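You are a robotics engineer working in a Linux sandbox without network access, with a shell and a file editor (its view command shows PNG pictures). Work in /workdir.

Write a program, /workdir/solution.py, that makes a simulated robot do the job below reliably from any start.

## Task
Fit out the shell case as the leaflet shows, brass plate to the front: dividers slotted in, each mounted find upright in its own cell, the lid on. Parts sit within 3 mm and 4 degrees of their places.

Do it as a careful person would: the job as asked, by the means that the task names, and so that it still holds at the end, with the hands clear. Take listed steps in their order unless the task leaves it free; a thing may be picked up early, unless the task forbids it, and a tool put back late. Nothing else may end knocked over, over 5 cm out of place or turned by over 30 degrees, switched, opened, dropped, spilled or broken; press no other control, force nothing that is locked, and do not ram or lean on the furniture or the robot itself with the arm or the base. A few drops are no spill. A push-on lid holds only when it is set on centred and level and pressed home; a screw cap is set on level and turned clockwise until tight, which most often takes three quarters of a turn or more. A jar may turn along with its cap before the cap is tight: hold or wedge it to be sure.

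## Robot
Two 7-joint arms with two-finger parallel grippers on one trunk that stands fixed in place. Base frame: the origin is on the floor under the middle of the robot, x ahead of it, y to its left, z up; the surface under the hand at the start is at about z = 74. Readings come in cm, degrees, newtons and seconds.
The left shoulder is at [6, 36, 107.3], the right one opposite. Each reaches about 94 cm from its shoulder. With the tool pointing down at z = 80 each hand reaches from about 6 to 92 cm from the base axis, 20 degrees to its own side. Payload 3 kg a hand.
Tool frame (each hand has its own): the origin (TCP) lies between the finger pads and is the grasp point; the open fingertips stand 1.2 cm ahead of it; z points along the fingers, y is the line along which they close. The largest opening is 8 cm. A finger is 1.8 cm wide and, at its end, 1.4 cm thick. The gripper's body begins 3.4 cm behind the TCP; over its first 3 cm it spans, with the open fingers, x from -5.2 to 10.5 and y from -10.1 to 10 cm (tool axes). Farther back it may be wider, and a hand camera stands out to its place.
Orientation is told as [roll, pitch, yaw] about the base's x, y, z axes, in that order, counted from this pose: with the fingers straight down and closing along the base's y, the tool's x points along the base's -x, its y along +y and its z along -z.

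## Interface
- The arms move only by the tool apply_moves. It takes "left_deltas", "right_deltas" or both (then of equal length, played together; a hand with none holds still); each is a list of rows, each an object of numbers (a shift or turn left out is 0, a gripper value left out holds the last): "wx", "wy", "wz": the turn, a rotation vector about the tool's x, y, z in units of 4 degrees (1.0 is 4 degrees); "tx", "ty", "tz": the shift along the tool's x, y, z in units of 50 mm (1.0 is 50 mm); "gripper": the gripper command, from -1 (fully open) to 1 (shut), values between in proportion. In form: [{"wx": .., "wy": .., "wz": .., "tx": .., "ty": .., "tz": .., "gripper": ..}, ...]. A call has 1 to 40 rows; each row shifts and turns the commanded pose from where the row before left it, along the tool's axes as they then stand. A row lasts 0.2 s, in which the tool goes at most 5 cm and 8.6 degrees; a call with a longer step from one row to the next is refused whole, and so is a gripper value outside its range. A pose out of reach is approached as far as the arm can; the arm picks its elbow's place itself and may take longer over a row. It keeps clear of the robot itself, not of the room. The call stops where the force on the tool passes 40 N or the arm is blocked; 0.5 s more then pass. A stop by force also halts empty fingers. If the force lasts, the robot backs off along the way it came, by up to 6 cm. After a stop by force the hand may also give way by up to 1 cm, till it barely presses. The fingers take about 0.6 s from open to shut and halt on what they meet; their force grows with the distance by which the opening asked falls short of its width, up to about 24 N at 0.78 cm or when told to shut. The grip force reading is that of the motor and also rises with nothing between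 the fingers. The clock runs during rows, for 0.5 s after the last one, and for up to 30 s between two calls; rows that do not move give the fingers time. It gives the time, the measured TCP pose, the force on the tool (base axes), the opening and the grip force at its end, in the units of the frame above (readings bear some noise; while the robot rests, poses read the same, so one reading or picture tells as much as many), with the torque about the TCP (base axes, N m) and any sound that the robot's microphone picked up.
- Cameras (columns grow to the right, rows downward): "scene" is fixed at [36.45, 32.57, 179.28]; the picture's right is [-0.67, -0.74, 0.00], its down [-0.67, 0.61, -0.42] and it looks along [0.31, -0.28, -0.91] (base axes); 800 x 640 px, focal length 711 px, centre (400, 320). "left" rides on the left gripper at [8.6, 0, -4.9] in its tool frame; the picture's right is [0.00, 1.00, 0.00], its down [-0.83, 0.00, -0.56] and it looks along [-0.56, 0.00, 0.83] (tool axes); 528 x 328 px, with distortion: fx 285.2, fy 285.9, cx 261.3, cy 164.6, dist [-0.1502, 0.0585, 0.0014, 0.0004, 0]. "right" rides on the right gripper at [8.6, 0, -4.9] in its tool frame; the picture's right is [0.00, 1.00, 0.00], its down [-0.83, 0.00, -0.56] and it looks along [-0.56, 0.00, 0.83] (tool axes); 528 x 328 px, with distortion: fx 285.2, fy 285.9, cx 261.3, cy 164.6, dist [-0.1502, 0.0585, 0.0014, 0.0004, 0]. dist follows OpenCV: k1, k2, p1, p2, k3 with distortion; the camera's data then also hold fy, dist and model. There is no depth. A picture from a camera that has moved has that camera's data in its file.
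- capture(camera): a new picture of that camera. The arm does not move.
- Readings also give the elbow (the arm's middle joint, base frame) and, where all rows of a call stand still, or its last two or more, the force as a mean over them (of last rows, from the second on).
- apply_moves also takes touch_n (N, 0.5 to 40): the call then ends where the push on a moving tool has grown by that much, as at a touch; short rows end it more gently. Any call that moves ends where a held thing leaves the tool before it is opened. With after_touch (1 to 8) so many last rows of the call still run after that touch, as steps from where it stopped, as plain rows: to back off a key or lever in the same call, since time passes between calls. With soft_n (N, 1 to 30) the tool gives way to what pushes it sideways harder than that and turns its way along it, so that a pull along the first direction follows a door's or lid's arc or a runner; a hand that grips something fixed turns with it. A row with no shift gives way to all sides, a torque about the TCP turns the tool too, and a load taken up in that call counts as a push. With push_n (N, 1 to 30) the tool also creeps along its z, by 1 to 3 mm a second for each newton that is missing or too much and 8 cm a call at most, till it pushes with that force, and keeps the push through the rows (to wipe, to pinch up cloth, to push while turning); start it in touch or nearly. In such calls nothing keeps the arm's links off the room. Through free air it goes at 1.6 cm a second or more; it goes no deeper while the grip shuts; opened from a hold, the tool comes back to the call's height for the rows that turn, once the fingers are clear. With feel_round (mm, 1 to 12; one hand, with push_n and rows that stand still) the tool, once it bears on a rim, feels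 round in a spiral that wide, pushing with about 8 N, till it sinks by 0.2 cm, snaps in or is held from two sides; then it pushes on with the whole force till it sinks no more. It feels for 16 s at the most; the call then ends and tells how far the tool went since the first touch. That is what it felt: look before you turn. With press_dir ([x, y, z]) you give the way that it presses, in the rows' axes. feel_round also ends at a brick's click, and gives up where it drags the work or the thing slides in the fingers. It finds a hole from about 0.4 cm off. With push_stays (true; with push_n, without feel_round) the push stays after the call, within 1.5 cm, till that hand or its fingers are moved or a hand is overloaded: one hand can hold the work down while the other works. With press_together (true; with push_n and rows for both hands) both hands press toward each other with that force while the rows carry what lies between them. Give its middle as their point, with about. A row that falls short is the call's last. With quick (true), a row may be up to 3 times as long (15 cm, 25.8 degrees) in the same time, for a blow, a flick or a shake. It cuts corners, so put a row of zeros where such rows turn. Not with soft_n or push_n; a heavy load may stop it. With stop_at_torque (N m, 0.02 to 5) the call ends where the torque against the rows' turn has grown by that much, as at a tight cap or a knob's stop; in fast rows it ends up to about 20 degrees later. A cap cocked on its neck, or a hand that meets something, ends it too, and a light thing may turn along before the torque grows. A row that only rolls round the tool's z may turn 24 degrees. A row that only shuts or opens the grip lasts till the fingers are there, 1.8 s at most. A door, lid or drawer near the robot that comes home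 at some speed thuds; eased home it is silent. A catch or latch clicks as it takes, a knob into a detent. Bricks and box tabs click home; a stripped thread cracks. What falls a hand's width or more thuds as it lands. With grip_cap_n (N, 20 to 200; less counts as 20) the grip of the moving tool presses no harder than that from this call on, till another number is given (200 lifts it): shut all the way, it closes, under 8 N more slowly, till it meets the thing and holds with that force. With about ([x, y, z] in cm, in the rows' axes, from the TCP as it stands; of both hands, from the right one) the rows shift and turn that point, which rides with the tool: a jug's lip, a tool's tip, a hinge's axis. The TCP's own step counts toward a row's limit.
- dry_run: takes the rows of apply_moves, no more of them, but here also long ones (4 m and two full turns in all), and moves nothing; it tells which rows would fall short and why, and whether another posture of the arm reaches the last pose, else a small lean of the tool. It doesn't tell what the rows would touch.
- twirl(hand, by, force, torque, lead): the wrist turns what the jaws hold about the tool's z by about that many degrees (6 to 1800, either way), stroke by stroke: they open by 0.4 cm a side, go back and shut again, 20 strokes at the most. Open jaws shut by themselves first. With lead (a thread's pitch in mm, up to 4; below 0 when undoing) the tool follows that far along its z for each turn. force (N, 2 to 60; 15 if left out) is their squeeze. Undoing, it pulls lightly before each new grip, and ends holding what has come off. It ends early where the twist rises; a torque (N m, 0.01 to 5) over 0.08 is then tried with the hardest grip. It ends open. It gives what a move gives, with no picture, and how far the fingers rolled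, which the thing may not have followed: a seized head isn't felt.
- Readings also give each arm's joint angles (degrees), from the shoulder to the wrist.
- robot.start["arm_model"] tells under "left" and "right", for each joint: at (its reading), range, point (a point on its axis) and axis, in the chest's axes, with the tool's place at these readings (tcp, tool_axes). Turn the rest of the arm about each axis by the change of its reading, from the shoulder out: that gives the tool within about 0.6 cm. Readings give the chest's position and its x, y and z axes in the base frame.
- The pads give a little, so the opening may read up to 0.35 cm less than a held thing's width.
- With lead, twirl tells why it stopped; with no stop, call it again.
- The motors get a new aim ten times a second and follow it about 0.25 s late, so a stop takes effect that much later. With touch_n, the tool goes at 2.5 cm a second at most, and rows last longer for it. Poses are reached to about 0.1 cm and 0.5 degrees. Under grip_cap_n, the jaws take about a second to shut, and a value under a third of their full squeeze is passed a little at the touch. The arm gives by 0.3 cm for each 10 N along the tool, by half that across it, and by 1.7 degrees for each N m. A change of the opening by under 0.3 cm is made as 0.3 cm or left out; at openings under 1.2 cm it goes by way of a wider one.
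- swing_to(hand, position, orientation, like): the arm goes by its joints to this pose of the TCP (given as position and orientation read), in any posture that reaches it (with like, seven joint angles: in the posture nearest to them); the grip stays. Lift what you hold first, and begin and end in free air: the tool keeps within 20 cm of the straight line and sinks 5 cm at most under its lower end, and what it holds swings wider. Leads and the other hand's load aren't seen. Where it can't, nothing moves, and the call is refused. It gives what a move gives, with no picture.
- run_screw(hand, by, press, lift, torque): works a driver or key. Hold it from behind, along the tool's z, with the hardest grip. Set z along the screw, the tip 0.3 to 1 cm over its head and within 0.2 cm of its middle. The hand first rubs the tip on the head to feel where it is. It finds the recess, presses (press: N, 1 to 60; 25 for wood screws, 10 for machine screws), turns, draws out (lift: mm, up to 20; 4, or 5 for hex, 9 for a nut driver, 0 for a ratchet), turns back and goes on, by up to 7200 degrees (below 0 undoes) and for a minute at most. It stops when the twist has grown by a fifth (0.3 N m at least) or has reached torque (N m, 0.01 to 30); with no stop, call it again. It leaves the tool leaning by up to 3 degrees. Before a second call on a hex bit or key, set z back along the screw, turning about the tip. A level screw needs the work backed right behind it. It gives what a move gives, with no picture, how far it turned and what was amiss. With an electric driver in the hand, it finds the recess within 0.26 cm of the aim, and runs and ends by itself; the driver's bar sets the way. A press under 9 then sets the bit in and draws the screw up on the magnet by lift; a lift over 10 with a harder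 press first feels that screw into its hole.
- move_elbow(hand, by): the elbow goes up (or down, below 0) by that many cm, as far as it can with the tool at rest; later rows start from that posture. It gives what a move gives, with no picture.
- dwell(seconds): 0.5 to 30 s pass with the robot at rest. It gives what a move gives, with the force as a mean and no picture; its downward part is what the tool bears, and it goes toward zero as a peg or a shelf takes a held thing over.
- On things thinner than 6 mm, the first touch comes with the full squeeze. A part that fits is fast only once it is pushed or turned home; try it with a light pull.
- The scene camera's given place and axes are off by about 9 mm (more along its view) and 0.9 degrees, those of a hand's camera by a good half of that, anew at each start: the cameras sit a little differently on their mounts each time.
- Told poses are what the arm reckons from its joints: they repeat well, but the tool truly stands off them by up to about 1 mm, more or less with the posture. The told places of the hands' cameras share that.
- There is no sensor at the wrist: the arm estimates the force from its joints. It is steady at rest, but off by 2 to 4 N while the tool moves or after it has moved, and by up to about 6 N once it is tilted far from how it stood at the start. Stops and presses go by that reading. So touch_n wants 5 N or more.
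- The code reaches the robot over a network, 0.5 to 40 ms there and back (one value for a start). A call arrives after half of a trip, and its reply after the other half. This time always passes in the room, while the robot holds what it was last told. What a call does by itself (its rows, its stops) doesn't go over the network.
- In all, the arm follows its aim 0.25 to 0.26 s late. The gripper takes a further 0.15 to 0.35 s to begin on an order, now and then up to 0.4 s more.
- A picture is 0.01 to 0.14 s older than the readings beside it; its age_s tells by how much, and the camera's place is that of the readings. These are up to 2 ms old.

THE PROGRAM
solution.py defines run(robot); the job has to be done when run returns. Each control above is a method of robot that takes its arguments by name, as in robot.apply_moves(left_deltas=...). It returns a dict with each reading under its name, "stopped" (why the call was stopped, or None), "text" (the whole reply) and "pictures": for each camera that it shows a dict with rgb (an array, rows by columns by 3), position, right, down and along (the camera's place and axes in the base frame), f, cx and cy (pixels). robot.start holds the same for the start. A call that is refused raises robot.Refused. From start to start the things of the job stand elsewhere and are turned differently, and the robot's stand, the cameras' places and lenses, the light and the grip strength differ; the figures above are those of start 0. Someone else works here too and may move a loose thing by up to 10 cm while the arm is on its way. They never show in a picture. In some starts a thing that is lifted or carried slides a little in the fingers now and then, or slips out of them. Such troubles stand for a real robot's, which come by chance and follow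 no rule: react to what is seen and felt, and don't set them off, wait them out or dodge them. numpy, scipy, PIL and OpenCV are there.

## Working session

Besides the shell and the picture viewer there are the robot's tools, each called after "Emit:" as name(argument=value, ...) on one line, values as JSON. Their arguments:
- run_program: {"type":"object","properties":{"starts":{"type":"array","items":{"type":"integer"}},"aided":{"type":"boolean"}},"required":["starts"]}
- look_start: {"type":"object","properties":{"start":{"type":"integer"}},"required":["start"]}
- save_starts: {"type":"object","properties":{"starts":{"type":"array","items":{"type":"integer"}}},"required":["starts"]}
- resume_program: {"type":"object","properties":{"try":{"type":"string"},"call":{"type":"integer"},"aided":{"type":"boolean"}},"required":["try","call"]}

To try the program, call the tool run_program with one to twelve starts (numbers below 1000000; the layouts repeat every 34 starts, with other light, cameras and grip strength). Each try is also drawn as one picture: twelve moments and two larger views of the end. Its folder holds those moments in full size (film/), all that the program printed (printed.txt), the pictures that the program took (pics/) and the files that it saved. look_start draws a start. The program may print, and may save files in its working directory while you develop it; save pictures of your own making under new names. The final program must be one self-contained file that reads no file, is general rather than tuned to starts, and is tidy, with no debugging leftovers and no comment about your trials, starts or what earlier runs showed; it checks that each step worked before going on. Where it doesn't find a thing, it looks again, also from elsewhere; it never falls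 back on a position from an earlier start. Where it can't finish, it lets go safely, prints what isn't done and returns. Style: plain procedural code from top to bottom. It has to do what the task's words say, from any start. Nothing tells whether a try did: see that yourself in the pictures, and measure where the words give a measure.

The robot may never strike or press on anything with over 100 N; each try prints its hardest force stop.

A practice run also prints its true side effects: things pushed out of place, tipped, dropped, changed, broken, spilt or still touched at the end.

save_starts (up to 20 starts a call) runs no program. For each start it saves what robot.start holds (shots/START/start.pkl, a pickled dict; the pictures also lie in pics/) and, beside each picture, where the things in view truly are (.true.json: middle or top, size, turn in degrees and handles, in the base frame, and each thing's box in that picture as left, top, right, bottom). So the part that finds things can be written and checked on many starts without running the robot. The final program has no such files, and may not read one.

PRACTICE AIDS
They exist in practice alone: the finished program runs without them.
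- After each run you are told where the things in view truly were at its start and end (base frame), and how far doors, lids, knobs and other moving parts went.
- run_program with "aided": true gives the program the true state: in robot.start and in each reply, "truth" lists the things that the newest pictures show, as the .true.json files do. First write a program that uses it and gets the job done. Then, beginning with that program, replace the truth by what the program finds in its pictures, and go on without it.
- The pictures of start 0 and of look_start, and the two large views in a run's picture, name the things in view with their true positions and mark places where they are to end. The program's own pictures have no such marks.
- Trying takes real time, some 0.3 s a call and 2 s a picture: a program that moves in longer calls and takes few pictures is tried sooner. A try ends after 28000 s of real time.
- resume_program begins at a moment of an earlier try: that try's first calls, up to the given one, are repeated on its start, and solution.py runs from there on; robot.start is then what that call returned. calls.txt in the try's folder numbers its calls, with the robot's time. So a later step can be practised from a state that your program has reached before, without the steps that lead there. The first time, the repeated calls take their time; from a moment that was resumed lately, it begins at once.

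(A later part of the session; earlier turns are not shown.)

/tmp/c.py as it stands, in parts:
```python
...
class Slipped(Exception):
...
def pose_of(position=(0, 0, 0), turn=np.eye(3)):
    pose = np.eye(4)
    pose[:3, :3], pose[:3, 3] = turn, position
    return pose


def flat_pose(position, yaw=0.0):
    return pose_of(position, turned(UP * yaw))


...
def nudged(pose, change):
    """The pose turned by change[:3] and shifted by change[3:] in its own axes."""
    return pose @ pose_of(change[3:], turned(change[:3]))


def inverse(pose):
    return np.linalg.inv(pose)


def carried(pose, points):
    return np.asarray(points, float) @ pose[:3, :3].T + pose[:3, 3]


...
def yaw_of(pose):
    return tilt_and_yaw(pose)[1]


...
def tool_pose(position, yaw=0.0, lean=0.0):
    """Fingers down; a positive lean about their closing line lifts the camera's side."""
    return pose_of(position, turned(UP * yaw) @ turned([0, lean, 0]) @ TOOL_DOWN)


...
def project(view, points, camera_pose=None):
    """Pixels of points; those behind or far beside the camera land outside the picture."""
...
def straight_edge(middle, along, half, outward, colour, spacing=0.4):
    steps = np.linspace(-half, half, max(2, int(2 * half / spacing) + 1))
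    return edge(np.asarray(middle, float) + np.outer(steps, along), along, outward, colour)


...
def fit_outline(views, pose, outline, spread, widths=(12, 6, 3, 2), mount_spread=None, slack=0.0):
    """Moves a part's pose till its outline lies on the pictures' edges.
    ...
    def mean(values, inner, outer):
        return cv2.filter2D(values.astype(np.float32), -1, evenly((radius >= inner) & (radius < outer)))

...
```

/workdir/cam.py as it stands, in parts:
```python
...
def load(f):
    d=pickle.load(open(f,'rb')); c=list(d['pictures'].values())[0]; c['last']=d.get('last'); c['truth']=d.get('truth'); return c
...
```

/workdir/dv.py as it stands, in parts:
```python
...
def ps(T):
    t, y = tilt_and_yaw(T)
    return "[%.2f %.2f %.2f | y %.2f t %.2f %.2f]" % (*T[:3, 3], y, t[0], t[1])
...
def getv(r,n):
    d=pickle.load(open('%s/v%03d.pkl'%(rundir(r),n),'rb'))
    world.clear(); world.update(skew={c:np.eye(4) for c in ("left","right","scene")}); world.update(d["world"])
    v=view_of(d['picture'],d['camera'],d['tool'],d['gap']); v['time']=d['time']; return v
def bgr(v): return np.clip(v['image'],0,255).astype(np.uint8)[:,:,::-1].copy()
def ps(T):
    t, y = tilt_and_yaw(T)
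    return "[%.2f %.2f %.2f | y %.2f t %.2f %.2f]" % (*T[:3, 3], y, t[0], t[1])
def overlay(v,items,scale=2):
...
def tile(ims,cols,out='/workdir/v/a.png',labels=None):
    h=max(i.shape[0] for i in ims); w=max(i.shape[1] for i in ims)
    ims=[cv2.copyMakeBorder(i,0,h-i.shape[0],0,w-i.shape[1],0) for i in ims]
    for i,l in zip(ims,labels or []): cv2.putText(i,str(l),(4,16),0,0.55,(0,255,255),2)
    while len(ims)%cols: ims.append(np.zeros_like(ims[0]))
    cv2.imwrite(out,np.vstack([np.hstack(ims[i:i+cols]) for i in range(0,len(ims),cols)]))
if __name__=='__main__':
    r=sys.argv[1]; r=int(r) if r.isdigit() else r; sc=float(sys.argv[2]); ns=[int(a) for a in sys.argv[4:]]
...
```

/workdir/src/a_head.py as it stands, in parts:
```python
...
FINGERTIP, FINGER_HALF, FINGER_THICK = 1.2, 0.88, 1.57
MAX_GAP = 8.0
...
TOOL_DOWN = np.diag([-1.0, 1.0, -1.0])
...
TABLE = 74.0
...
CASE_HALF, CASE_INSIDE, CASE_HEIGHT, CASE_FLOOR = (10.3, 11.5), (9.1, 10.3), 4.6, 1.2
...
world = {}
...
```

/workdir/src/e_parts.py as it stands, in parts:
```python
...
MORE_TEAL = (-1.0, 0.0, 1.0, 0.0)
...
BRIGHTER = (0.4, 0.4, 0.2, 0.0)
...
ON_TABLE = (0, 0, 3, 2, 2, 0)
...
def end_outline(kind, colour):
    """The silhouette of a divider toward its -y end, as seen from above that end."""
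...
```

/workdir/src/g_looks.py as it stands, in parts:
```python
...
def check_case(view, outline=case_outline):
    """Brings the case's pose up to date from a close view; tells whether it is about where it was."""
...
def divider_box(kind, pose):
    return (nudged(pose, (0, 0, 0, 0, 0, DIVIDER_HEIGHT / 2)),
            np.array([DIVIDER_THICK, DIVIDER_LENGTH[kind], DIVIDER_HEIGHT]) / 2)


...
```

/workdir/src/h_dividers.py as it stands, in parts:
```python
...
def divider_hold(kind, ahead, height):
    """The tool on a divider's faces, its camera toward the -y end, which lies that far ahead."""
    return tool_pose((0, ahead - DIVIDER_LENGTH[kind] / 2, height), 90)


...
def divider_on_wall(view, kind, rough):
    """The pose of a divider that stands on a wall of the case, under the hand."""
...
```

View /workdir/v/a.png

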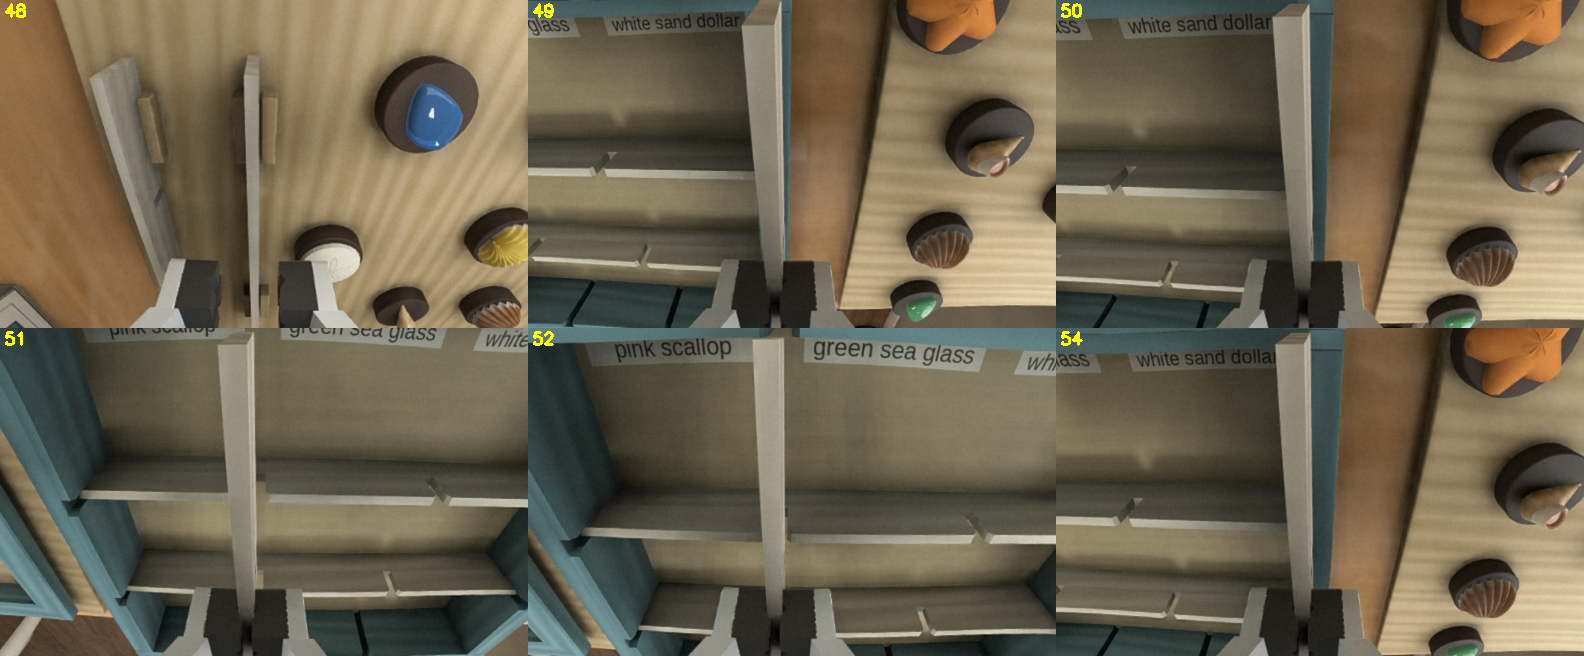

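```bash
cd /workdir && cat > t40.py <<'EOF'
from dv import *
r='runs/058_start123'; ims=[]
for n in (49,51):
    v=getv(r,n); v['n']=n; hold=divider_hold('short',7.6,2.2)
    v['screens']=[divider_box('short', v['tool']@inverse(hold))]
    print(ps(world['case'])); check_case(v); print(world['mount']['right'])
    ims.append(overlay(v,[(world['case'],case_outline)],1.5))
for n in (50,54):
    v=getv(r,n); v['n']=n
    rough=v['tool']@inverse(tool_pose((0,*hold[1:3,3]),90)); rough=flat_pose((*rough[:2,3],TABLE+CASE_HEIGHT),yaw_of(rough))
    p=divider_on_wall(v,'short',rough)
    ims.append(overlay(v,[(p,end_outline('short',MORE_TEAL))],3)[:492,400:1192])
tile(ims,2)
EOF
python3 t40.py; grep -h "held [0-9]" runs/05[58]_*/printed.txt | grep float64 | sed 's/.*held [0-9]* \[//; s/(np.float64(//; s/), array(\[/ /; s/,//g' | awk '{printf "%s/%s/%s/%.2f/%s ", $1,$2,$6,$10,$15}' | fold -w 200
```

```text
[64.96 4.69 74.00 | y 0.75 t 0.00 0.00]
   check_case 49 [-0.11 0.35 0.00 | y 0.13 t 0.00 0.00] 0.5
[-0.17  0.21 -0.71  0.08  0.2   0.94]
[64.85 5.04 74.00 | y 0.88 t 0.00 0.00]
   check_case 51 [0.03 -0.06 0.00 | y -0.00 t 0.00 0.00] 0.73
[-0.17  0.21 -0.71  0.08  0.2   0.94]
   held 50 [-0.15 -0.00 0.00 | y 0.05 t 0.00 0.00] (np.float64(0.6052631578947368), array([0.  , 0.  , 0.15, 0.02, 0.5 , 0.  ]))
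   held 54 [0.07 0.62 0.00 | y 1.26 t 0.00 0.00] (np.float64(0.5773195876288659), array([0.  , 0.  , 0.14, 0.02, 0.5 , 0.  ]))
0.14/-0.02/0.28/1.00/0.01 0.17/-0.03/0.26/1.00/0.01 0.03/-0.05/-0.45/1.00/0.01 -0.03/-0.19/-0.41/0.99/0.01 0.02/0.04/0.30/1.00/0.01 0.06/-0.06/0.26/0.99/0.01 -0.09/0.08/0.17/0.99/0.01 -0.09/0.13/0.17/
1.00/0.01 0.11/-0.06/0.15/1.00/0.01 0.11/-0.01/0.15/1.00/0.01 -0.04/0.03/-0.00/1.00/0.01 -0.04/0.07/-0.06/1.00/0.01 -0.15/-0.09/-0.28/1.00/0.01 -0.11/0.05/-0.19/1.00/0.01 0.11/-0.05/0.12/1.00/0.01 0.0
7/-0.16/0.14/1.00/0.01 0.11/-0.01/-0.25/1.00/0.01 0.01/-0.08/0.03/0.87/0.01 0.07/-0.11/-0.15/1.00/0.01 -0.05/0.08/-0.00/0.95/0.01 0.11/0.04/-0.45/1.00/0.01 0.13/-0.06/-0.21/1.00/0.01 0.01/0.00/0.12/1.
00/0.5 0.01/0.00/0.12/1.00/0.5 0.09/0.00/0.09/1.00/0.01 0.09/-0.02/0.09/1.00/0.01 0.05/0.10/0.00/1.00/0.01 0.05/0.01/0.03/1.00/0. -0.06/0.02/-0.08/1.00/0.01 -0.03/0.01/-0.02/1.00/0.01 0.10/0.10/0.14/1
.00/0.01 0.10/0.03/0.10/1.00/0.01 -0.00/-0.16/-0.03/1.00/0.01 0.02/-0.05/-0.30/1.00/0.01 -0.06/-0.12/-0.28/0.97/0.01 -0.03/-0.09/0.02/1.00/0.01 0.02/0.08/0.04/1.00/0.01 0.02/0.02/0.04/1.00/0.01 -0.06/
0.02/0.42/1.00/0.01 -0.06/0.04/0.46/0.97/0.01 -0.05/0.02/0.37/0.98/0.01 -0.04/0.02/0.48/1.00/0.01 -0.11/0.02/-0.09/1.00/0.01 -0.09/-0.10/-0.09/1.00/0.01 0.02/0.03/0.11/1.00/0.01 0.02/0.05/0.17/1.00/0.
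01 -0.02/0.00/-0.05/1.00/0.01 -0.01/0.01/-0.05/1.00/0.01 -0.01/-0.11/-0.07/1.00/0.01 -0.03/0.02/0.15/1.00/0. 0.05/-0.06/0.27/1.00/0. -0.03/0.00/-0.05/1.00/0.01 -0.08/-0.11/0.28/1.00/0.01 -0.06/-0.07/0
.61/0.92/0. -0.04/-0.14/0.49/0.95/0. 0.05/-0.01/0.22/1.00/0.01 0.05/-0.01/0.20/1.00/0.01 -0.15/-0.00/0.05/0.61/0.5 0.07/0.62/1.26/0.58/0.5 -0.22/-0.02/0.53/0.57/0.5 0.07/0.02/1.47/0.53/0.5 0.08/0.02/1
.31/0.67/0.5 0.07/-0.46/1.20/0.75/0.01 0.08/-0.00/1.10/0.88/0.01 0.11/0.07/0.84/0.53/0.01 -0.02/-0.12/-0.14/1.00/0.01 -0.00/-0.06/-0.47/0.96/0.01 -0.04/-0.08/-0.03/1.00/0.01 -0.02/-0.04/-0.06/1.00/0.0
1 -0.06/-0.02/-0.03/1.00/0.01 -0.01/-0.10/0.01/0.93/0.01 -0.02/-0.12/0.04/0.83/0.01 0.08/-0.18/0.08/1.00/0. 0.08/-0.13/-0.01/1.00/0.01 0.03/-0.14/0.04/1.00/0.01 0.03/-0.20/0.08/0.97/0.01 0.07/-0.04/0.
03/1.00/0.01 0.07/-0.01/-0.15/1.00/0.01 0.06/0.02/0.17/1.00/0.01 0.05/0.03/0.15/1.00/0.01 -0.03/-0.05/0.14/1.00/0.01 -0.05/-0.04/0.23/1.00/0.01 
```

View /workdir/v/a.png

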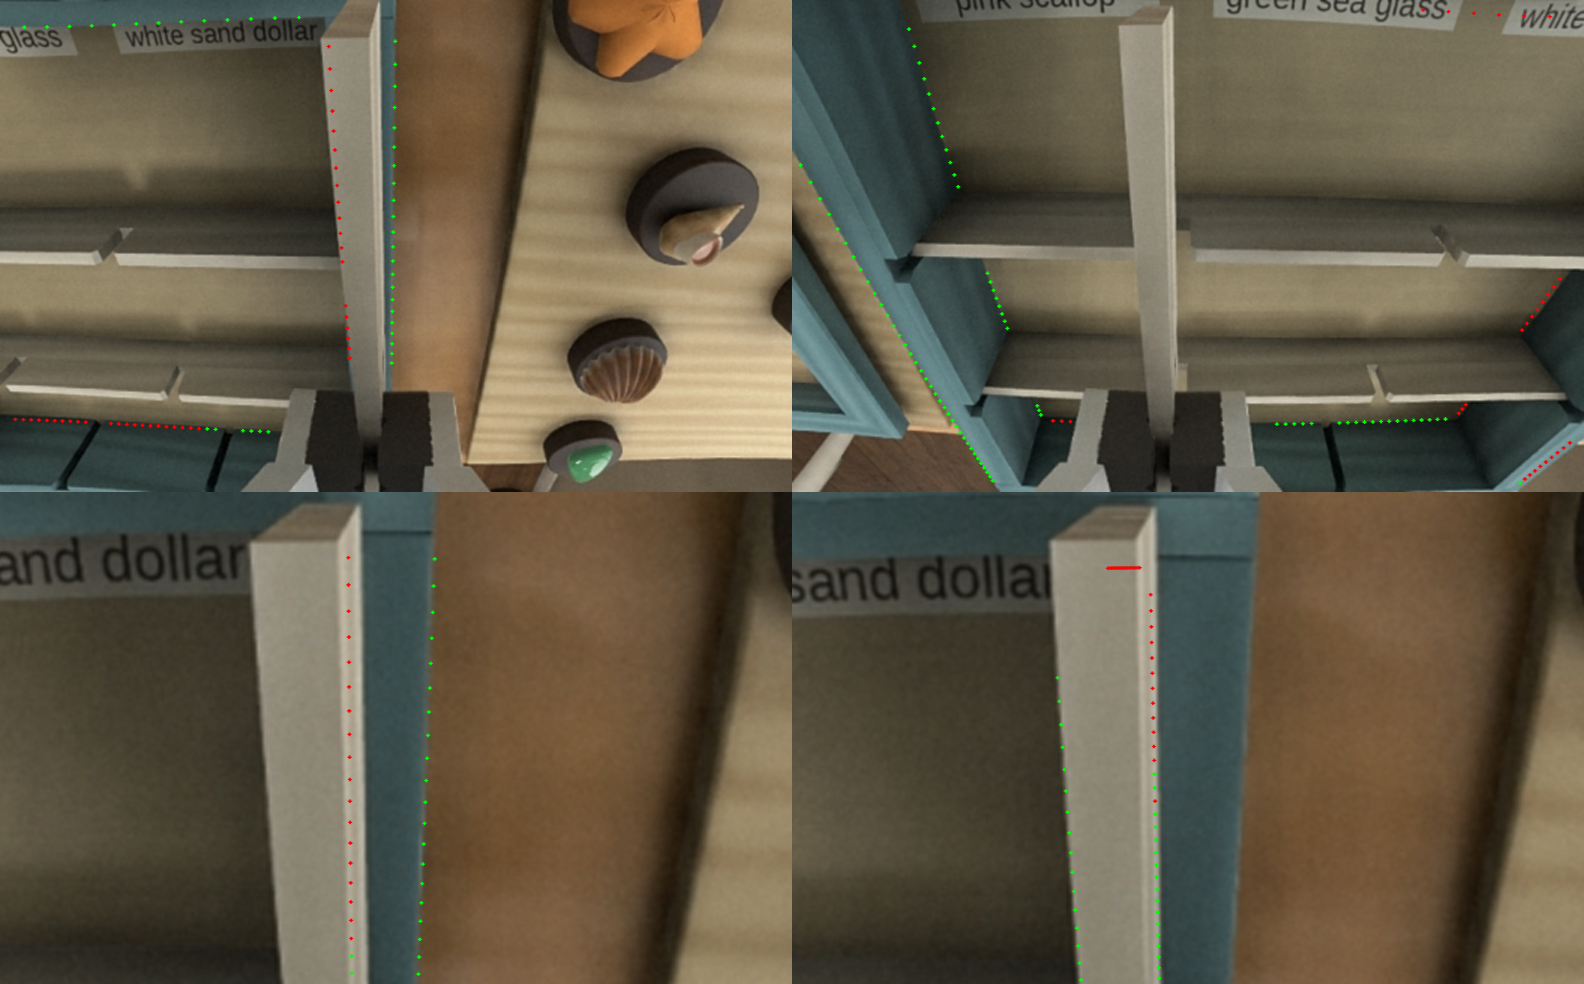

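```bash
cd /workdir && cat > t41.py <<'EOF'
from dv import *
ims=[];lab=[]
for r,ns in (('runs/058_start123',(48,49,50,51,54,32,33,34)),):
  for n in ns:
    v=getv(r,n)
    im=cv2.resize(bgr(v),None,fx=3,fy=3,interpolation=cv2.INTER_CUBIC)
    g=v['gap']/2
    for p in [(0,0,0),(0.88,g,1.2),(0.88,-g,1.2),(0.88,g,0),(0.88,-g,0),(0.88,g+1.57,1.2),(0.88,-g-1.57,1.2)]:
        u=project(v,carried(v['tool'],[p]))[0]
        cv2.circle(im,tuple(((u+.5)*3).astype(int).tolist()),3,(0,0,255),-1)
    print(n,v['camera'],v['centre'],v['focal'],v['gap'],world['mount'][v['camera']], ps(inverse(v['tool'])@v['told']))
    ims.append(im[640:,560:960]); lab.append(n)
tile(ims,4,labels=lab)
EOF
python3 t41.py; grep calibrate runs/058_start123/printed.txt
```

```text
48 right [261.3 164.6] [285.2 285.9] 1.82 [-0.17  0.21 -0.71  0.08  0.2   0.94] [8.68 -0.01 -4.94 | y 89.96 t -0.07 -34.25]
49 right [261.3 164.6] [285.2 285.9] 0.31 [-0.17  0.21 -0.71  0.08  0.2   0.94] [8.59 0.07 -4.93 | y 89.86 t -0.06 -34.31]
50 right [261.3 164.6] [285.2 285.9] 0.31 [-0.17  0.21 -0.71  0.08  0.2   0.94] [8.60 0.05 -4.95 | y 89.88 t 0.00 -34.26]
51 right [261.3 164.6] [285.2 285.9] 0.31 [-0.17  0.21 -0.71  0.08  0.2   0.94] [8.59 0.08 -4.97 | y 89.93 t -0.02 -34.22]
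54 right [261.3 164.6] [285.2 285.9] 0.31 [-0.17  0.21 -0.71  0.08  0.2   0.94] [8.59 0.07 -4.97 | y 89.89 t -0.01 -34.21]
32 left [261.3 164.6] [285.2 285.9] 1.85 [-0.61 -0.01  0.58  0.18 -0.56  0.95] [8.54 0.03 -4.98 | y 89.94 t -0.01 -34.22]
33 left [261.3 164.6] [285.2 285.9] 0.36 [-0.61 -0.01  0.58  0.18 -0.56  0.95] [8.52 -0.03 -4.96 | y 89.91 t -0.06 -34.17]
34 left [261.3 164.6] [285.2 285.9] 0.36 [-0.61 -0.01  0.58  0.18 -0.56  0.95] [8.50 0.00 -4.97 | y 89.84 t 0.01 -34.23]
calibrate left 0.99 [-0.61 -0.01  0.58  0.18 -0.56  0.95] [73.79 4.46 74.00 | y 0.17 t 0.00 0.00]
calibrate right 0.9 [-0.17  0.21 -0.71  0.08  0.2   0.94] [73.81 4.22 74.00 | y 0.88 t 0.00 0.00]
```

View /workdir/v/a.png

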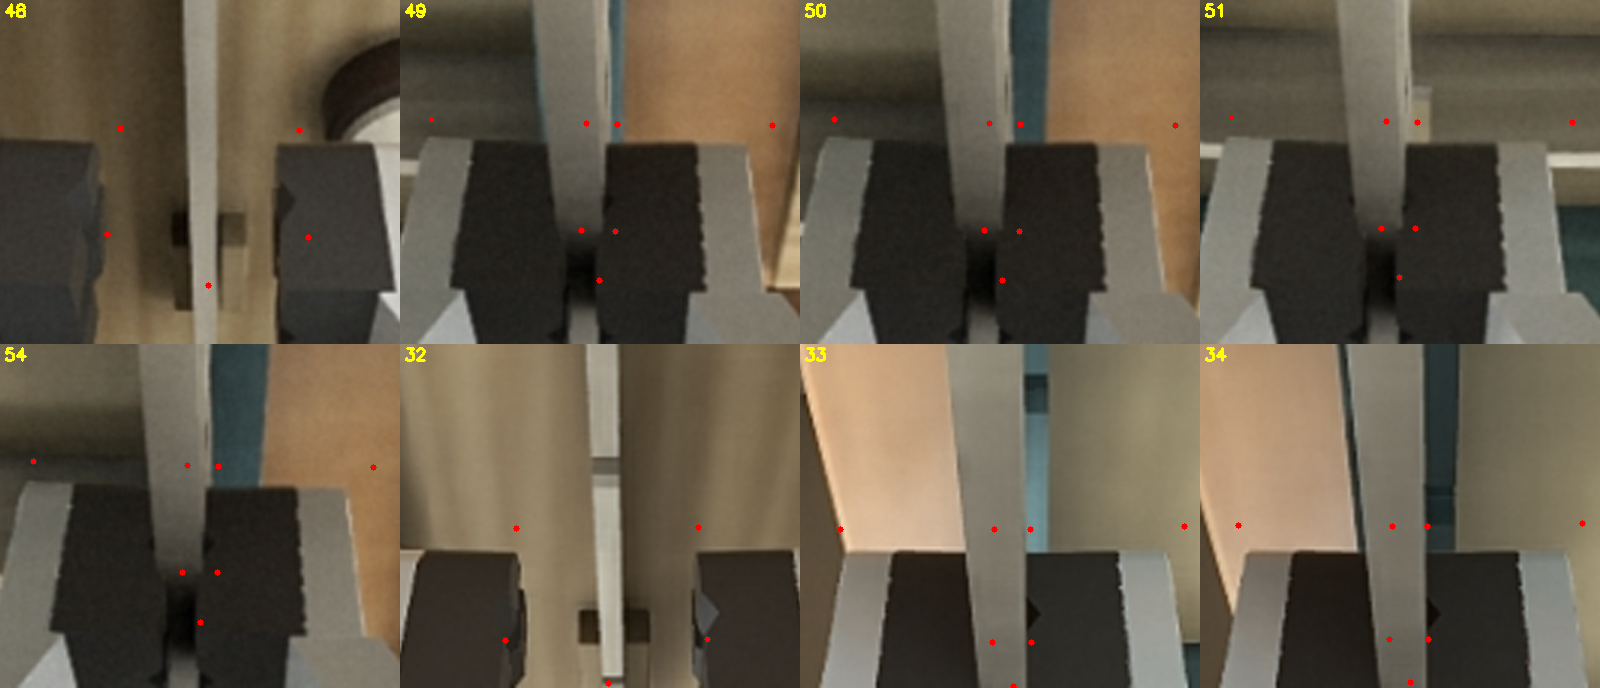

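```bash
cd /workdir && cat > t42.py <<'EOF'
from dv import *
r='runs/058_start123'
views=[getv(r,n) for n in range(9,14)]
print([v['camera'] for v in views], world['mount']['right'], ps(world['case']))
world['mount']['right']=np.array([-0.17,0.21,-0.71,0.08,0.2,0.94])
for v in views: v['pose']=nudged(v['told'],world['mount']['right'])
case=flat_pose((73.81,4.22,74),0.88)
tile([overlay(v,[(case,empty_case_outline)],1) for v in views],3)
for v in views: print(ps(v['tool']@pose_of((0,0,0),TOOL_DOWN)), ps(fit_outline([v],case,empty_case_outline,ON_TABLE,(6,3,2,1.5))[0]))
spread = (0.6, 0.6, 0.6, 0.5, 0.5, 0.5)
for it in range(4):
    case = fit_outline(views, case, case_outline, ON_TABLE, (8, 4), spread)[0]
    case, share, d = fit_outline(views, case, empty_case_outline, ON_TABLE, (2, 1.5), spread)
    print(ps(case), share, world['mount']['right'], d)
EOF
python3 t42.py; grep -h calibrate runs/05[158]_*/printed.txt runs/04*/printed.txt| awk '{printf "%s%s ", substr($2,1,1), $3}'
```

```text
['left', 'left', 'right', 'right', 'right'] [0. 0. 0. 0. 0. 0.] [73.79 4.46 74.00 | y 0.17 t 0.00 0.00]
[73.63 9.98 92.56 | y -89.99 t 10.00 0.10] [73.77 4.47 74.00 | y 0.15 t 0.00 0.00]
[77.29 9.45 87.26 | y -125.89 t -12.05 8.60] [73.79 4.45 74.00 | y 0.19 t 0.00 0.00]
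[67.78 4.03 98.68 | y -0.08 t -0.18 12.00] [73.80 4.20 74.00 | y 0.81 t 0.00 0.00]
[68.97 3.51 92.34 | y -0.08 t -0.18 12.00] [73.80 4.19 74.00 | y 0.85 t 0.00 0.00]
[68.14 3.49 86.69 | y -0.12 t -0.13 -17.80] [73.76 4.22 74.00 | y 1.18 t 0.00 0.00]
[73.61 4.03 74.00 | y 0.55 t 0.00 0.00] 0.7729007633587787 [-0.17  0.21 -0.71  0.08  0.2   0.94] [0.   0.   0.09 0.01 0.01 0.  ]
[73.60 4.04 74.00 | y 1.11 t 0.00 0.00] 0.7985501716901946 [-0.17  0.21 -0.71  0.08  0.2   0.94] [0.   0.   0.07 0.01 0.01 0.  ]
[73.60 4.04 74.00 | y 1.11 t 0.00 0.00] 0.7981686379244564 [-0.17  0.21 -0.71  0.08  0.2   0.94] [0.   0.   0.07 0.01 0.01 0.  ]
[73.60 4.04 74.00 | y 1.11 t 0.00 0.00] 0.7981686379244564 [-0.17  0.21 -0.71  0.08  0.2   0.94] [0.   0.   0.07 0.01 0.01 0.  ]
l0.96 r0.98 l0.97 r0.99 l0.99 r0.99 l0.95 r0.98 l0.98 r0.99 l0.98 r0.97 l0.97 r0.98 l0.93 r0.98 l0.98 r0.98 l0.99 r0.98 l0.98 r0.98 l0.99 r0.97 l0.98 r0.94 l0.99 r0.9 l0.98 r0.97 l0.98 r0.98 l0.98 r0.98 l0.99 r0.97 l0.98 r0.98 l0.98 r0.98 l0.99 r0.98 l0.99 r0.97 l0.98 r0.98 l0.98 r0.95 l0.97 r0.98 l0.99 r0.98 l0.98 r0.99 l0.99 r0.99 l0.99 r0.99 l0.98 r0.97 l0.91 r0.99 l0.99 r0.98 l0.95 r0.95 l0.97 r0.98 l0.98 r0.97 l0.99 r0.98 l0.99 r0.98 l0.99 r0.98 l0.99 r0.98 l0.99 r0.98 l0.99 r0.98 l0.98 r0.96 l0.99 r0.96 l0.99 r0.97 l0.98 r0.98 l1.0 r0.98 l0.99 r0.99 l0.99 r0.98 l0.99 r0.98 l0.98 r0.96 l0.98 r0.98 l1.0 r0.98 l0.96 r0.96 l0.99 r0.98 l0.98 r0.98 l0.99 r0.98 l0.97 r0.96 l0.99 r0.98 l0.99 r0.98 
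```

View /workdir/v/a.png

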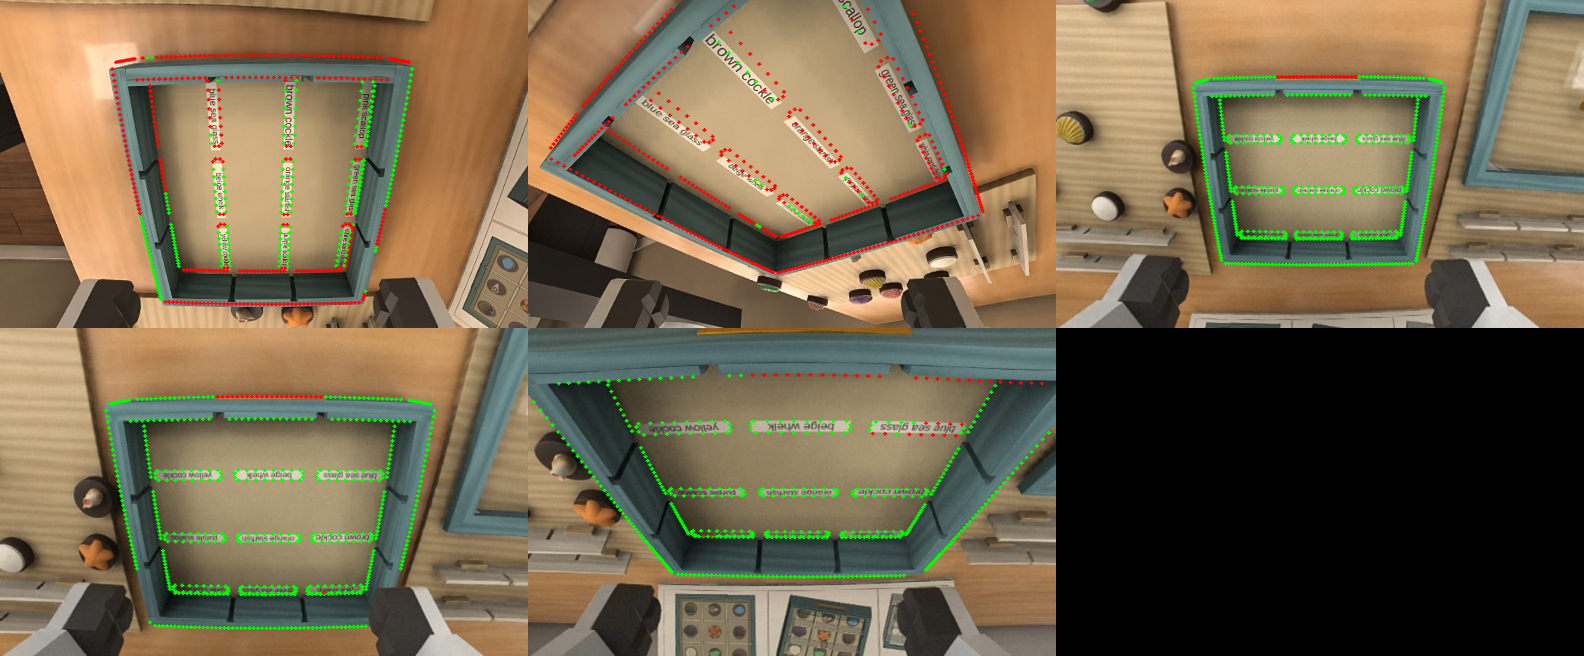

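```bash
cd /workdir && sed -i 's/range(9,14)/range(12,17)/' t42.py && python3 t42.py
```

```text
['right', 'right', 'right', 'right', 'right'] [0. 0. 0. 0. 0. 0.] [73.79 4.46 74.00 | y 0.17 t 0.00 0.00]
[68.97 3.51 92.34 | y -0.08 t -0.18 12.00] [73.80 4.19 74.00 | y 0.85 t 0.00 0.00]
[68.14 3.49 86.69 | y -0.12 t -0.13 -17.80] [73.76 4.22 74.00 | y 1.18 t 0.00 0.00]
[68.71 3.30 84.16 | y 29.80 t -0.05 0.09] [73.83 4.24 74.00 | y 1.00 t 0.00 0.00]
[73.98 -2.10 92.31 | y 89.90 t -10.20 0.02] [73.82 4.22 74.00 | y 0.76 t 0.00 0.00]
[75.86 -2.54 87.04 | y 126.01 t 11.91 8.78] [73.78 4.38 74.00 | y 0.97 t 0.00 0.00]
[73.81 4.22 74.00 | y 0.88 t 0.00 0.00] 0.9041482078131293 [-0.17  0.21 -0.7   0.08  0.2   0.94] [0.   0.   0.06 0.01 0.01 0.  ]
[73.81 4.22 74.00 | y 0.88 t 0.00 0.00] 0.9045509464357632 [-0.17  0.21 -0.7   0.08  0.2   0.94] [0.   0.   0.06 0.01 0.01 0.  ]
[73.81 4.22 74.00 | y 0.88 t 0.00 0.00] 0.9045509464357632 [-0.17  0.21 -0.7   0.08  0.2   0.94] [0.   0.   0.06 0.01 0.01 0.  ]
[73.81 4.22 74.00 | y 0.88 t 0.00 0.00] 0.9041482078131293 [-0.17  0.21 -0.7   0.08  0.2   0.94] [0.   0.   0.06 0.01 0.01 0.  ]
```

View /workdir/v/a.png

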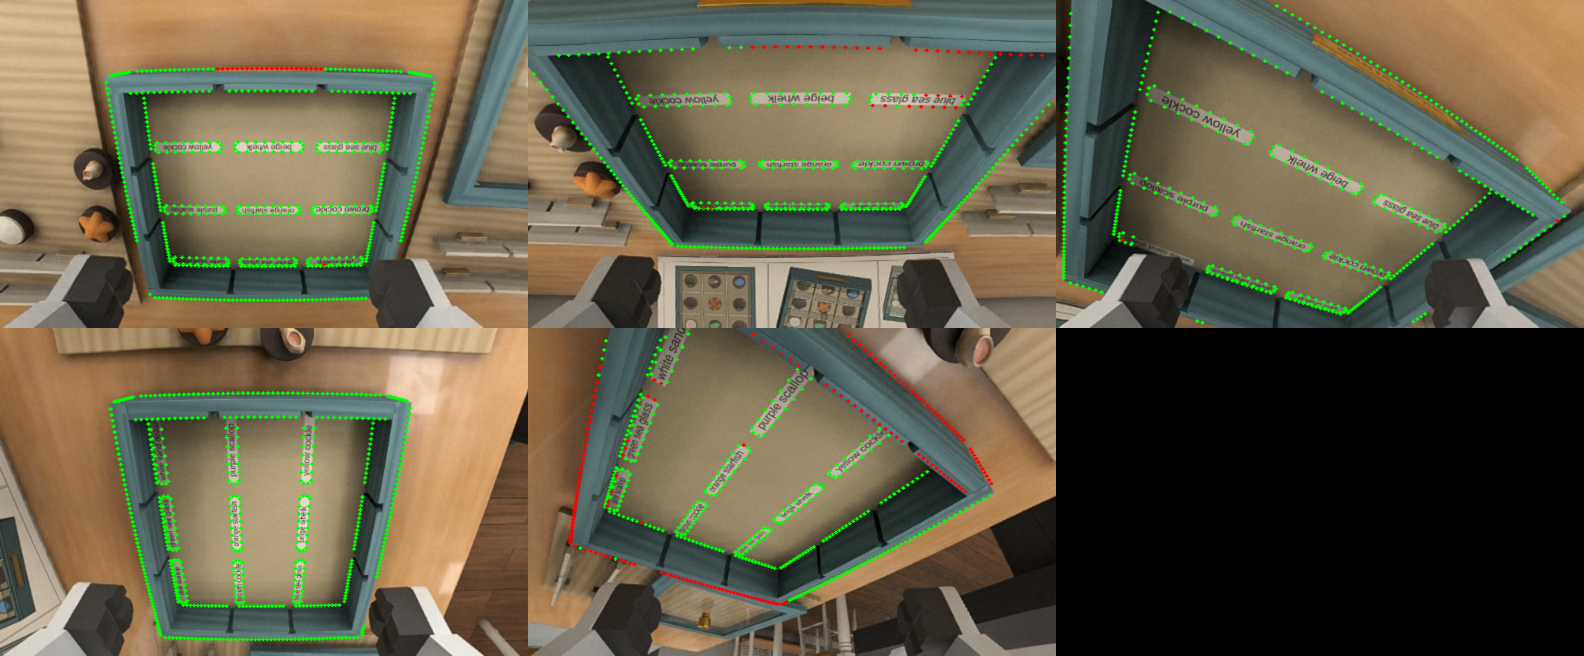

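```bash
cd /workdir && cat > t43.py <<'EOF'
from dv import *
ims=[];lab=[]
for r,n in (('runs/058_start120',12),('runs/058_start121',14),('runs/058_start124',14)):
    v=getv(r,n)
    S=5
    im=cv2.resize(bgr(v),None,fx=S,fy=S,interpolation=cv2.INTER_CUBIC)
    g=v['gap']/2
    for s in (-1,1):
      for p in product((-.88,.88),(s*g,s*(g+1.57)),(1.2,-.6)):
        u=project(v,carried(v['tool'],[p]))[0]
        cv2.circle(im,tuple(((u+.5)*S).astype(int).tolist()),3,(0,0,255) if p[0]>0 else (0,255,0),-1)
    print(n,v['camera'],v['centre'],v['focal'],v['gap'],world['mount'][v['camera']])
    ims.append(np.hstack([im[230*S:,40*S:190*S],im[230*S:,340*S:490*S]])); lab.append(n)
tile(ims,1,labels=lab)
EOF
python3 t43.py
```

```text
12 right [261.3 164.6] [285.2 285.9] 8.0 [0. 0. 0. 0. 0. 0.]
14 left [261.3 164.6] [285.2 285.9] 8.0 [ 0.11 -0.16  0.15 -0.02 -0.13  0.64]
14 left [261.3 164.6] [285.2 285.9] 8.0 [-0.3  -0.02 -0.23 -0.36 -0.23 -0.83]
```

View /workdir/v/a.png

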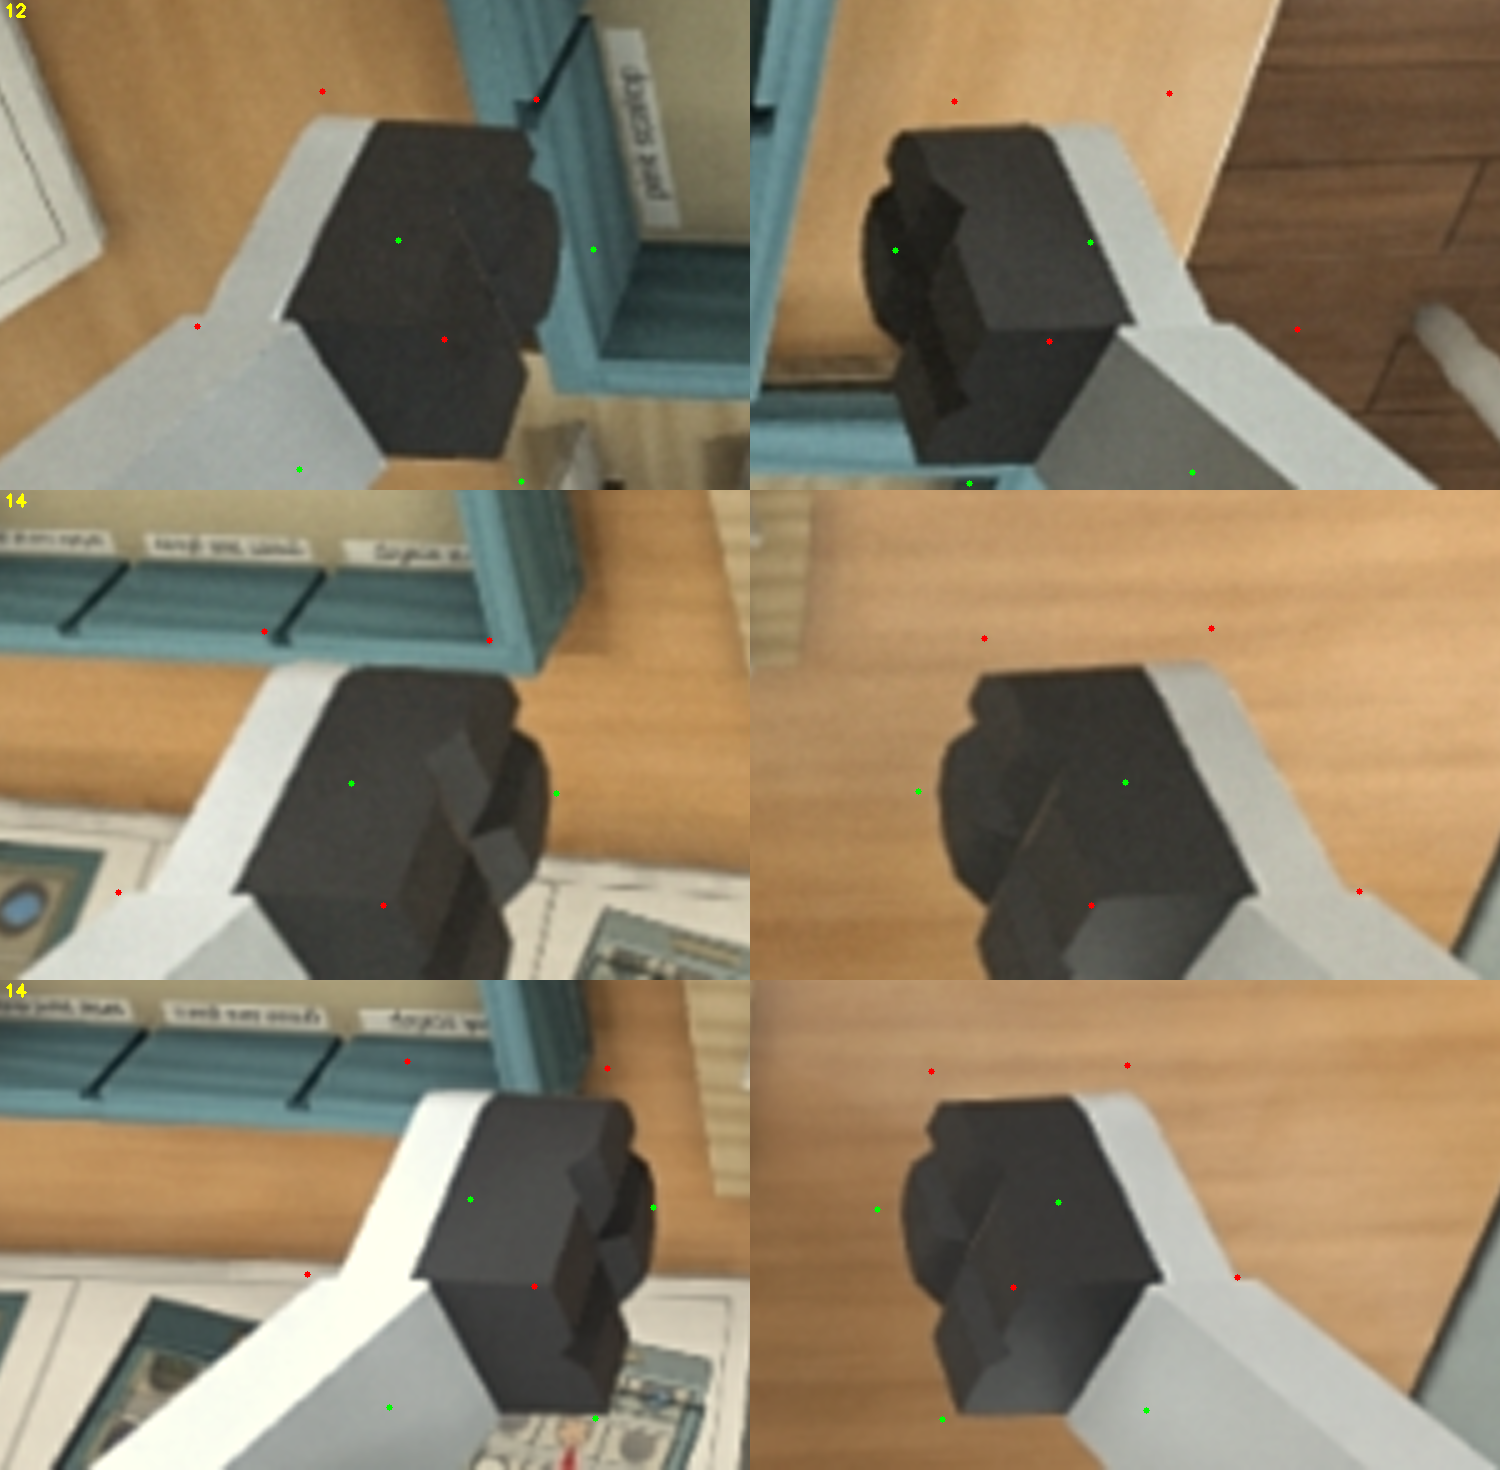

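```bash
cd /workdir && cat > t44.py <<'EOF'
from dv import *
import os
PADT, PADZ = 1.0, 1.0
def finger_outline(eye):
    across, along, ahead = np.eye(3)
    return np.vstack([e for side in (-1,1) for e in (
        straight_edge((FINGER_HALF, side*(MAX_GAP/2+PADT), 0.2), ahead, 0.55, side*along, BRIGHTER, 0.1),
        straight_edge((FINGER_HALF, side*(MAX_GAP/2+0.55), PADZ), along, 0.3, ahead, BRIGHTER, 0.06))])
def own_views(views): return [{**{k:x for k,x in v.items() if k!='open'}, "told": inverse(v["tool"])@v["told"], "tool":None} for v in views]
def cal_sets():
    for r in sorted(glob.glob('runs/05[4568]_*')):
        cams=[]
        for n in range(1,26):
            if not os.path.exists('%s/v%03d.pkl'%(r,n)): break
            cams.append(pickle.load(open('%s/v%03d.pkl'%(r,n),'rb'))['camera'])
        a=cams.index('right'); b=cams.index('left',a)
        L=[l for l in open(r+'/printed.txt') if l.startswith('calibrate')]
        for hand,e in (('left',a),('right',b)):
            l=[x for x in L if hand in x][-1]
            nums=[float(x) for x in l.replace('[',' ').replace(']',' ').replace('|',' ').split() if x[-1].isdigit()]
            yield r,hand,list(range(e-4,e+1)),nums[0],np.array(nums[1:7]),flat_pose(nums[7:10],nums[10])
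if __name__=='__main__':
    out=[]
    for r,hand,ns,share,mount,case in cal_sets():
        views=[getv(r,n) for n in ns]; world['mount'][hand]=mount.copy()
        own=own_views(views)
        _,s,_=fit_outline(own,np.eye(4),finger_outline,np.zeros(6),(14,6,3,2),(0,0,0,.5,.5,.5))
        d=world['mount'][hand]-mount; out.append((*d[3:],s,share))
        if np.abs(d[3]-0)>0.1 or s<0.9: print(r,hand,share,d[3:],round(s,2))
    out=np.array(out); print(len(out),np.median(out,0),out.std(0))
EOF
python3 t44.py
```

```text
runs/054_start100 left 0.94 [-0.1   0.03 -0.14] 0.6
runs/054_start100 right 0.98 [-0.11 -0.06 -0.05] 0.67
runs/054_start103 left 0.97 [-0.01 -0.11 -0.13] 0.5
runs/054_start103 right 0.97 [ 0.   -0.18  0.08] 0.61
runs/054_start106 left 0.99 [ 0.01 -0.12 -0.08] 0.86
runs/054_start106 right 0.98 [ 0.04 -0.07 -0.05] 0.84
runs/054_start108 left 0.98 [ 0.03 -0.03 -0.06] 0.74
runs/054_start108 right 0.96 [-0.06 -0.03 -0.1 ] 0.77
runs/055_start110 left 0.96 [ 0.08  0.07 -0.09] 0.63
runs/055_start110 right 0.98 [-0.05 -0.04 -0.06] 0.83
runs/055_start111 left 0.97 [ 0.13 -0.12  0.02] 0.48
runs/055_start111 right 0.99 [ 0.11  0.02 -0.03] 0.59
runs/055_start112 left 0.99 [ 0.08 -0.04 -0.01] 0.77
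runs/055_start112 right 0.99 [-0.01 -0.03 -0.04] 0.66
runs/055_start113 left 0.95 [-0.12 -0.11 -0.09] 0.63
runs/055_start113 right 0.98 [ 0.02 -0.12 -0.11] 0.65Traceback (most recent call last):
  File "/workdir/t44.py", line 25, in <module>
    views=[getv(r,n) for n in ns]; world['mount'][hand]=mount.copy()
           ~~~~^^^^^
  File "/workdir/dv.py", line 13, in getv
    d=pickle.load(open('%s/v%03d.pkl'%(rundir(r),n),'rb'))
                  ~~~~^^^^^^^^^^^^^^^^^^^^^^^^^^^^^^^^^^^
FileNotFoundError: [Errno 2] No such file or directory: 'runs/055_start114/v000.pkl'
```

```bash
cd /workdir && python3 - <<'EOF'
s=open('t44.py').read()
s=s.replace('''"told": inverse(v["tool"])@v["told"], "tool":None} for v in views]''','''"told": NOM, "tool":None} for v in views]
import pickle
def _nom():
    T=[]
    for r in sorted(glob.glob('runs/058_*')):
        for n in range(2,60,3):
            v=getv(r,n)
            if v['tool'] is not None: T.append(inverse(v["tool"])@v["told"])
    T=np.array(T); print('nominal',np.round(T.mean(0),4).tolist(), T[:,:3,3].std(0))
    return pose_of(T[:,:3,3].mean(0), Rotation.from_matrix(T[:,:3,:3]).mean().as_matrix())
NOM=_nom()''')
s=s.replace("        L=[l","        if a<5: continue\n        L=[l").replace("np.abs(d[3]-0)>0.1 or s<0.9","np.abs(d[3]-0)>0.13 or s<0.8")
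open('t44.py','w').write(s)
EOF
python3 t44.py
```

```text
nominal [[0.0004, -0.827, -0.5623, 8.5943], [1.0, 0.0004, 0.0002, 0.0201], [0.0001, -0.5623, 0.827, -4.9577], [0.0, 0.0, 0.0, 1.0]] [0.05 0.05 0.03]
runs/055_start117 left 0.93 [0. 0. 0.] 0.0
runs/056_start113 right 0.98 [0. 0. 0.] 0.0
runs/058_start126 right 0.98 [0. 0. 0.] 0.0
52 [-0.02 -0.04 -0.05  0.97  0.98] [0.03 0.04 0.05 0.23 0.01]
```

```bash
cd /workdir && cat > t45.py <<'EOF'
from t44 import *
for r,hand,ns,share,mount,case in cal_sets():
    if not (r[-3:] in('117','126','123') or r.endswith('056_start113')): continue
    views=[getv(r,n) for n in ns]; world['mount'][hand]=mount.copy()
    own=own_views(views)
    _,s,_=fit_outline(own,np.eye(4),finger_outline,np.zeros(6),(14,6,3,2),(0,0,0,.5,.5,.5))
    print(r,hand,ns,[v['camera'][0] for v in views],[v['gap'] for v in views],mount,(world['mount'][hand]-mount)[3:],s)
EOF
python3 t45.py
```

```text
nominal [[0.0004, -0.827, -0.5623, 8.5943], [1.0, 0.0004, 0.0002, 0.0201], [0.0001, -0.5623, 0.827, -4.9577], [0.0, 0.0, 0.0, 1.0]] [0.05 0.05 0.03]
runs/055_start117 left [3, 4, 5, 6, 7] ['l', 'l', 'l', 'l', 'l'] [8.01, 8.01, 8.01, 8.01, 8.01] [-0.11  0.32 -0.18 -0.33 -0.28 73.91] [0. 0. 0.] 0.0
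runs/055_start117 right [9, 10, 11, 12, 13] ['r', 'r', 'r', 'r', 'r'] [8.01, 8.01, 8.01, 8.01, 8.01] [ 0.02  0.91 -0.18  0.04 -0.15  0.55] [-0.03 -0.06 -0.06] 0.9478260869565217
runs/056_start113 left [3, 4, 5, 6, 7] ['l', 'l', 'l', 'l', 'l'] [7.99, 7.99, 7.99, 7.99, 7.99] [-0.54 -0.34 -0.28 -0.11 -0.51  0.23] [-0.07 -0.04 -0.12] 0.9782608695652174
runs/056_start113 right [9, 10, 11, 12, 13] ['r', 'r', 'r', 'r', 'r'] [7.99, 7.99, 7.99, 7.99, 7.99] [-0.01  0.4  -0.04 -0.04  0.1  73.9 ] [0. 0. 0.] 0.0
runs/058_start126 left [3, 4, 5, 6, 7] ['l', 'l', 'l', 'l', 'l'] [7.99, 7.99, 7.99, 7.99, 7.99] [-0.06 -0.05 -0.27  0.09 -0.37 -0.44] [-0.01 -0.03 -0.07] 0.9434782608695652
runs/058_start126 right [9, 10, 11, 12, 13] ['r', 'r', 'r', 'r', 'r'] [7.99, 7.99, 7.99, 7.99, 7.99] [ 0.31  0.23 -0.19 -0.16 -0.47 73.75] [0. 0. 0.] 0.0
```

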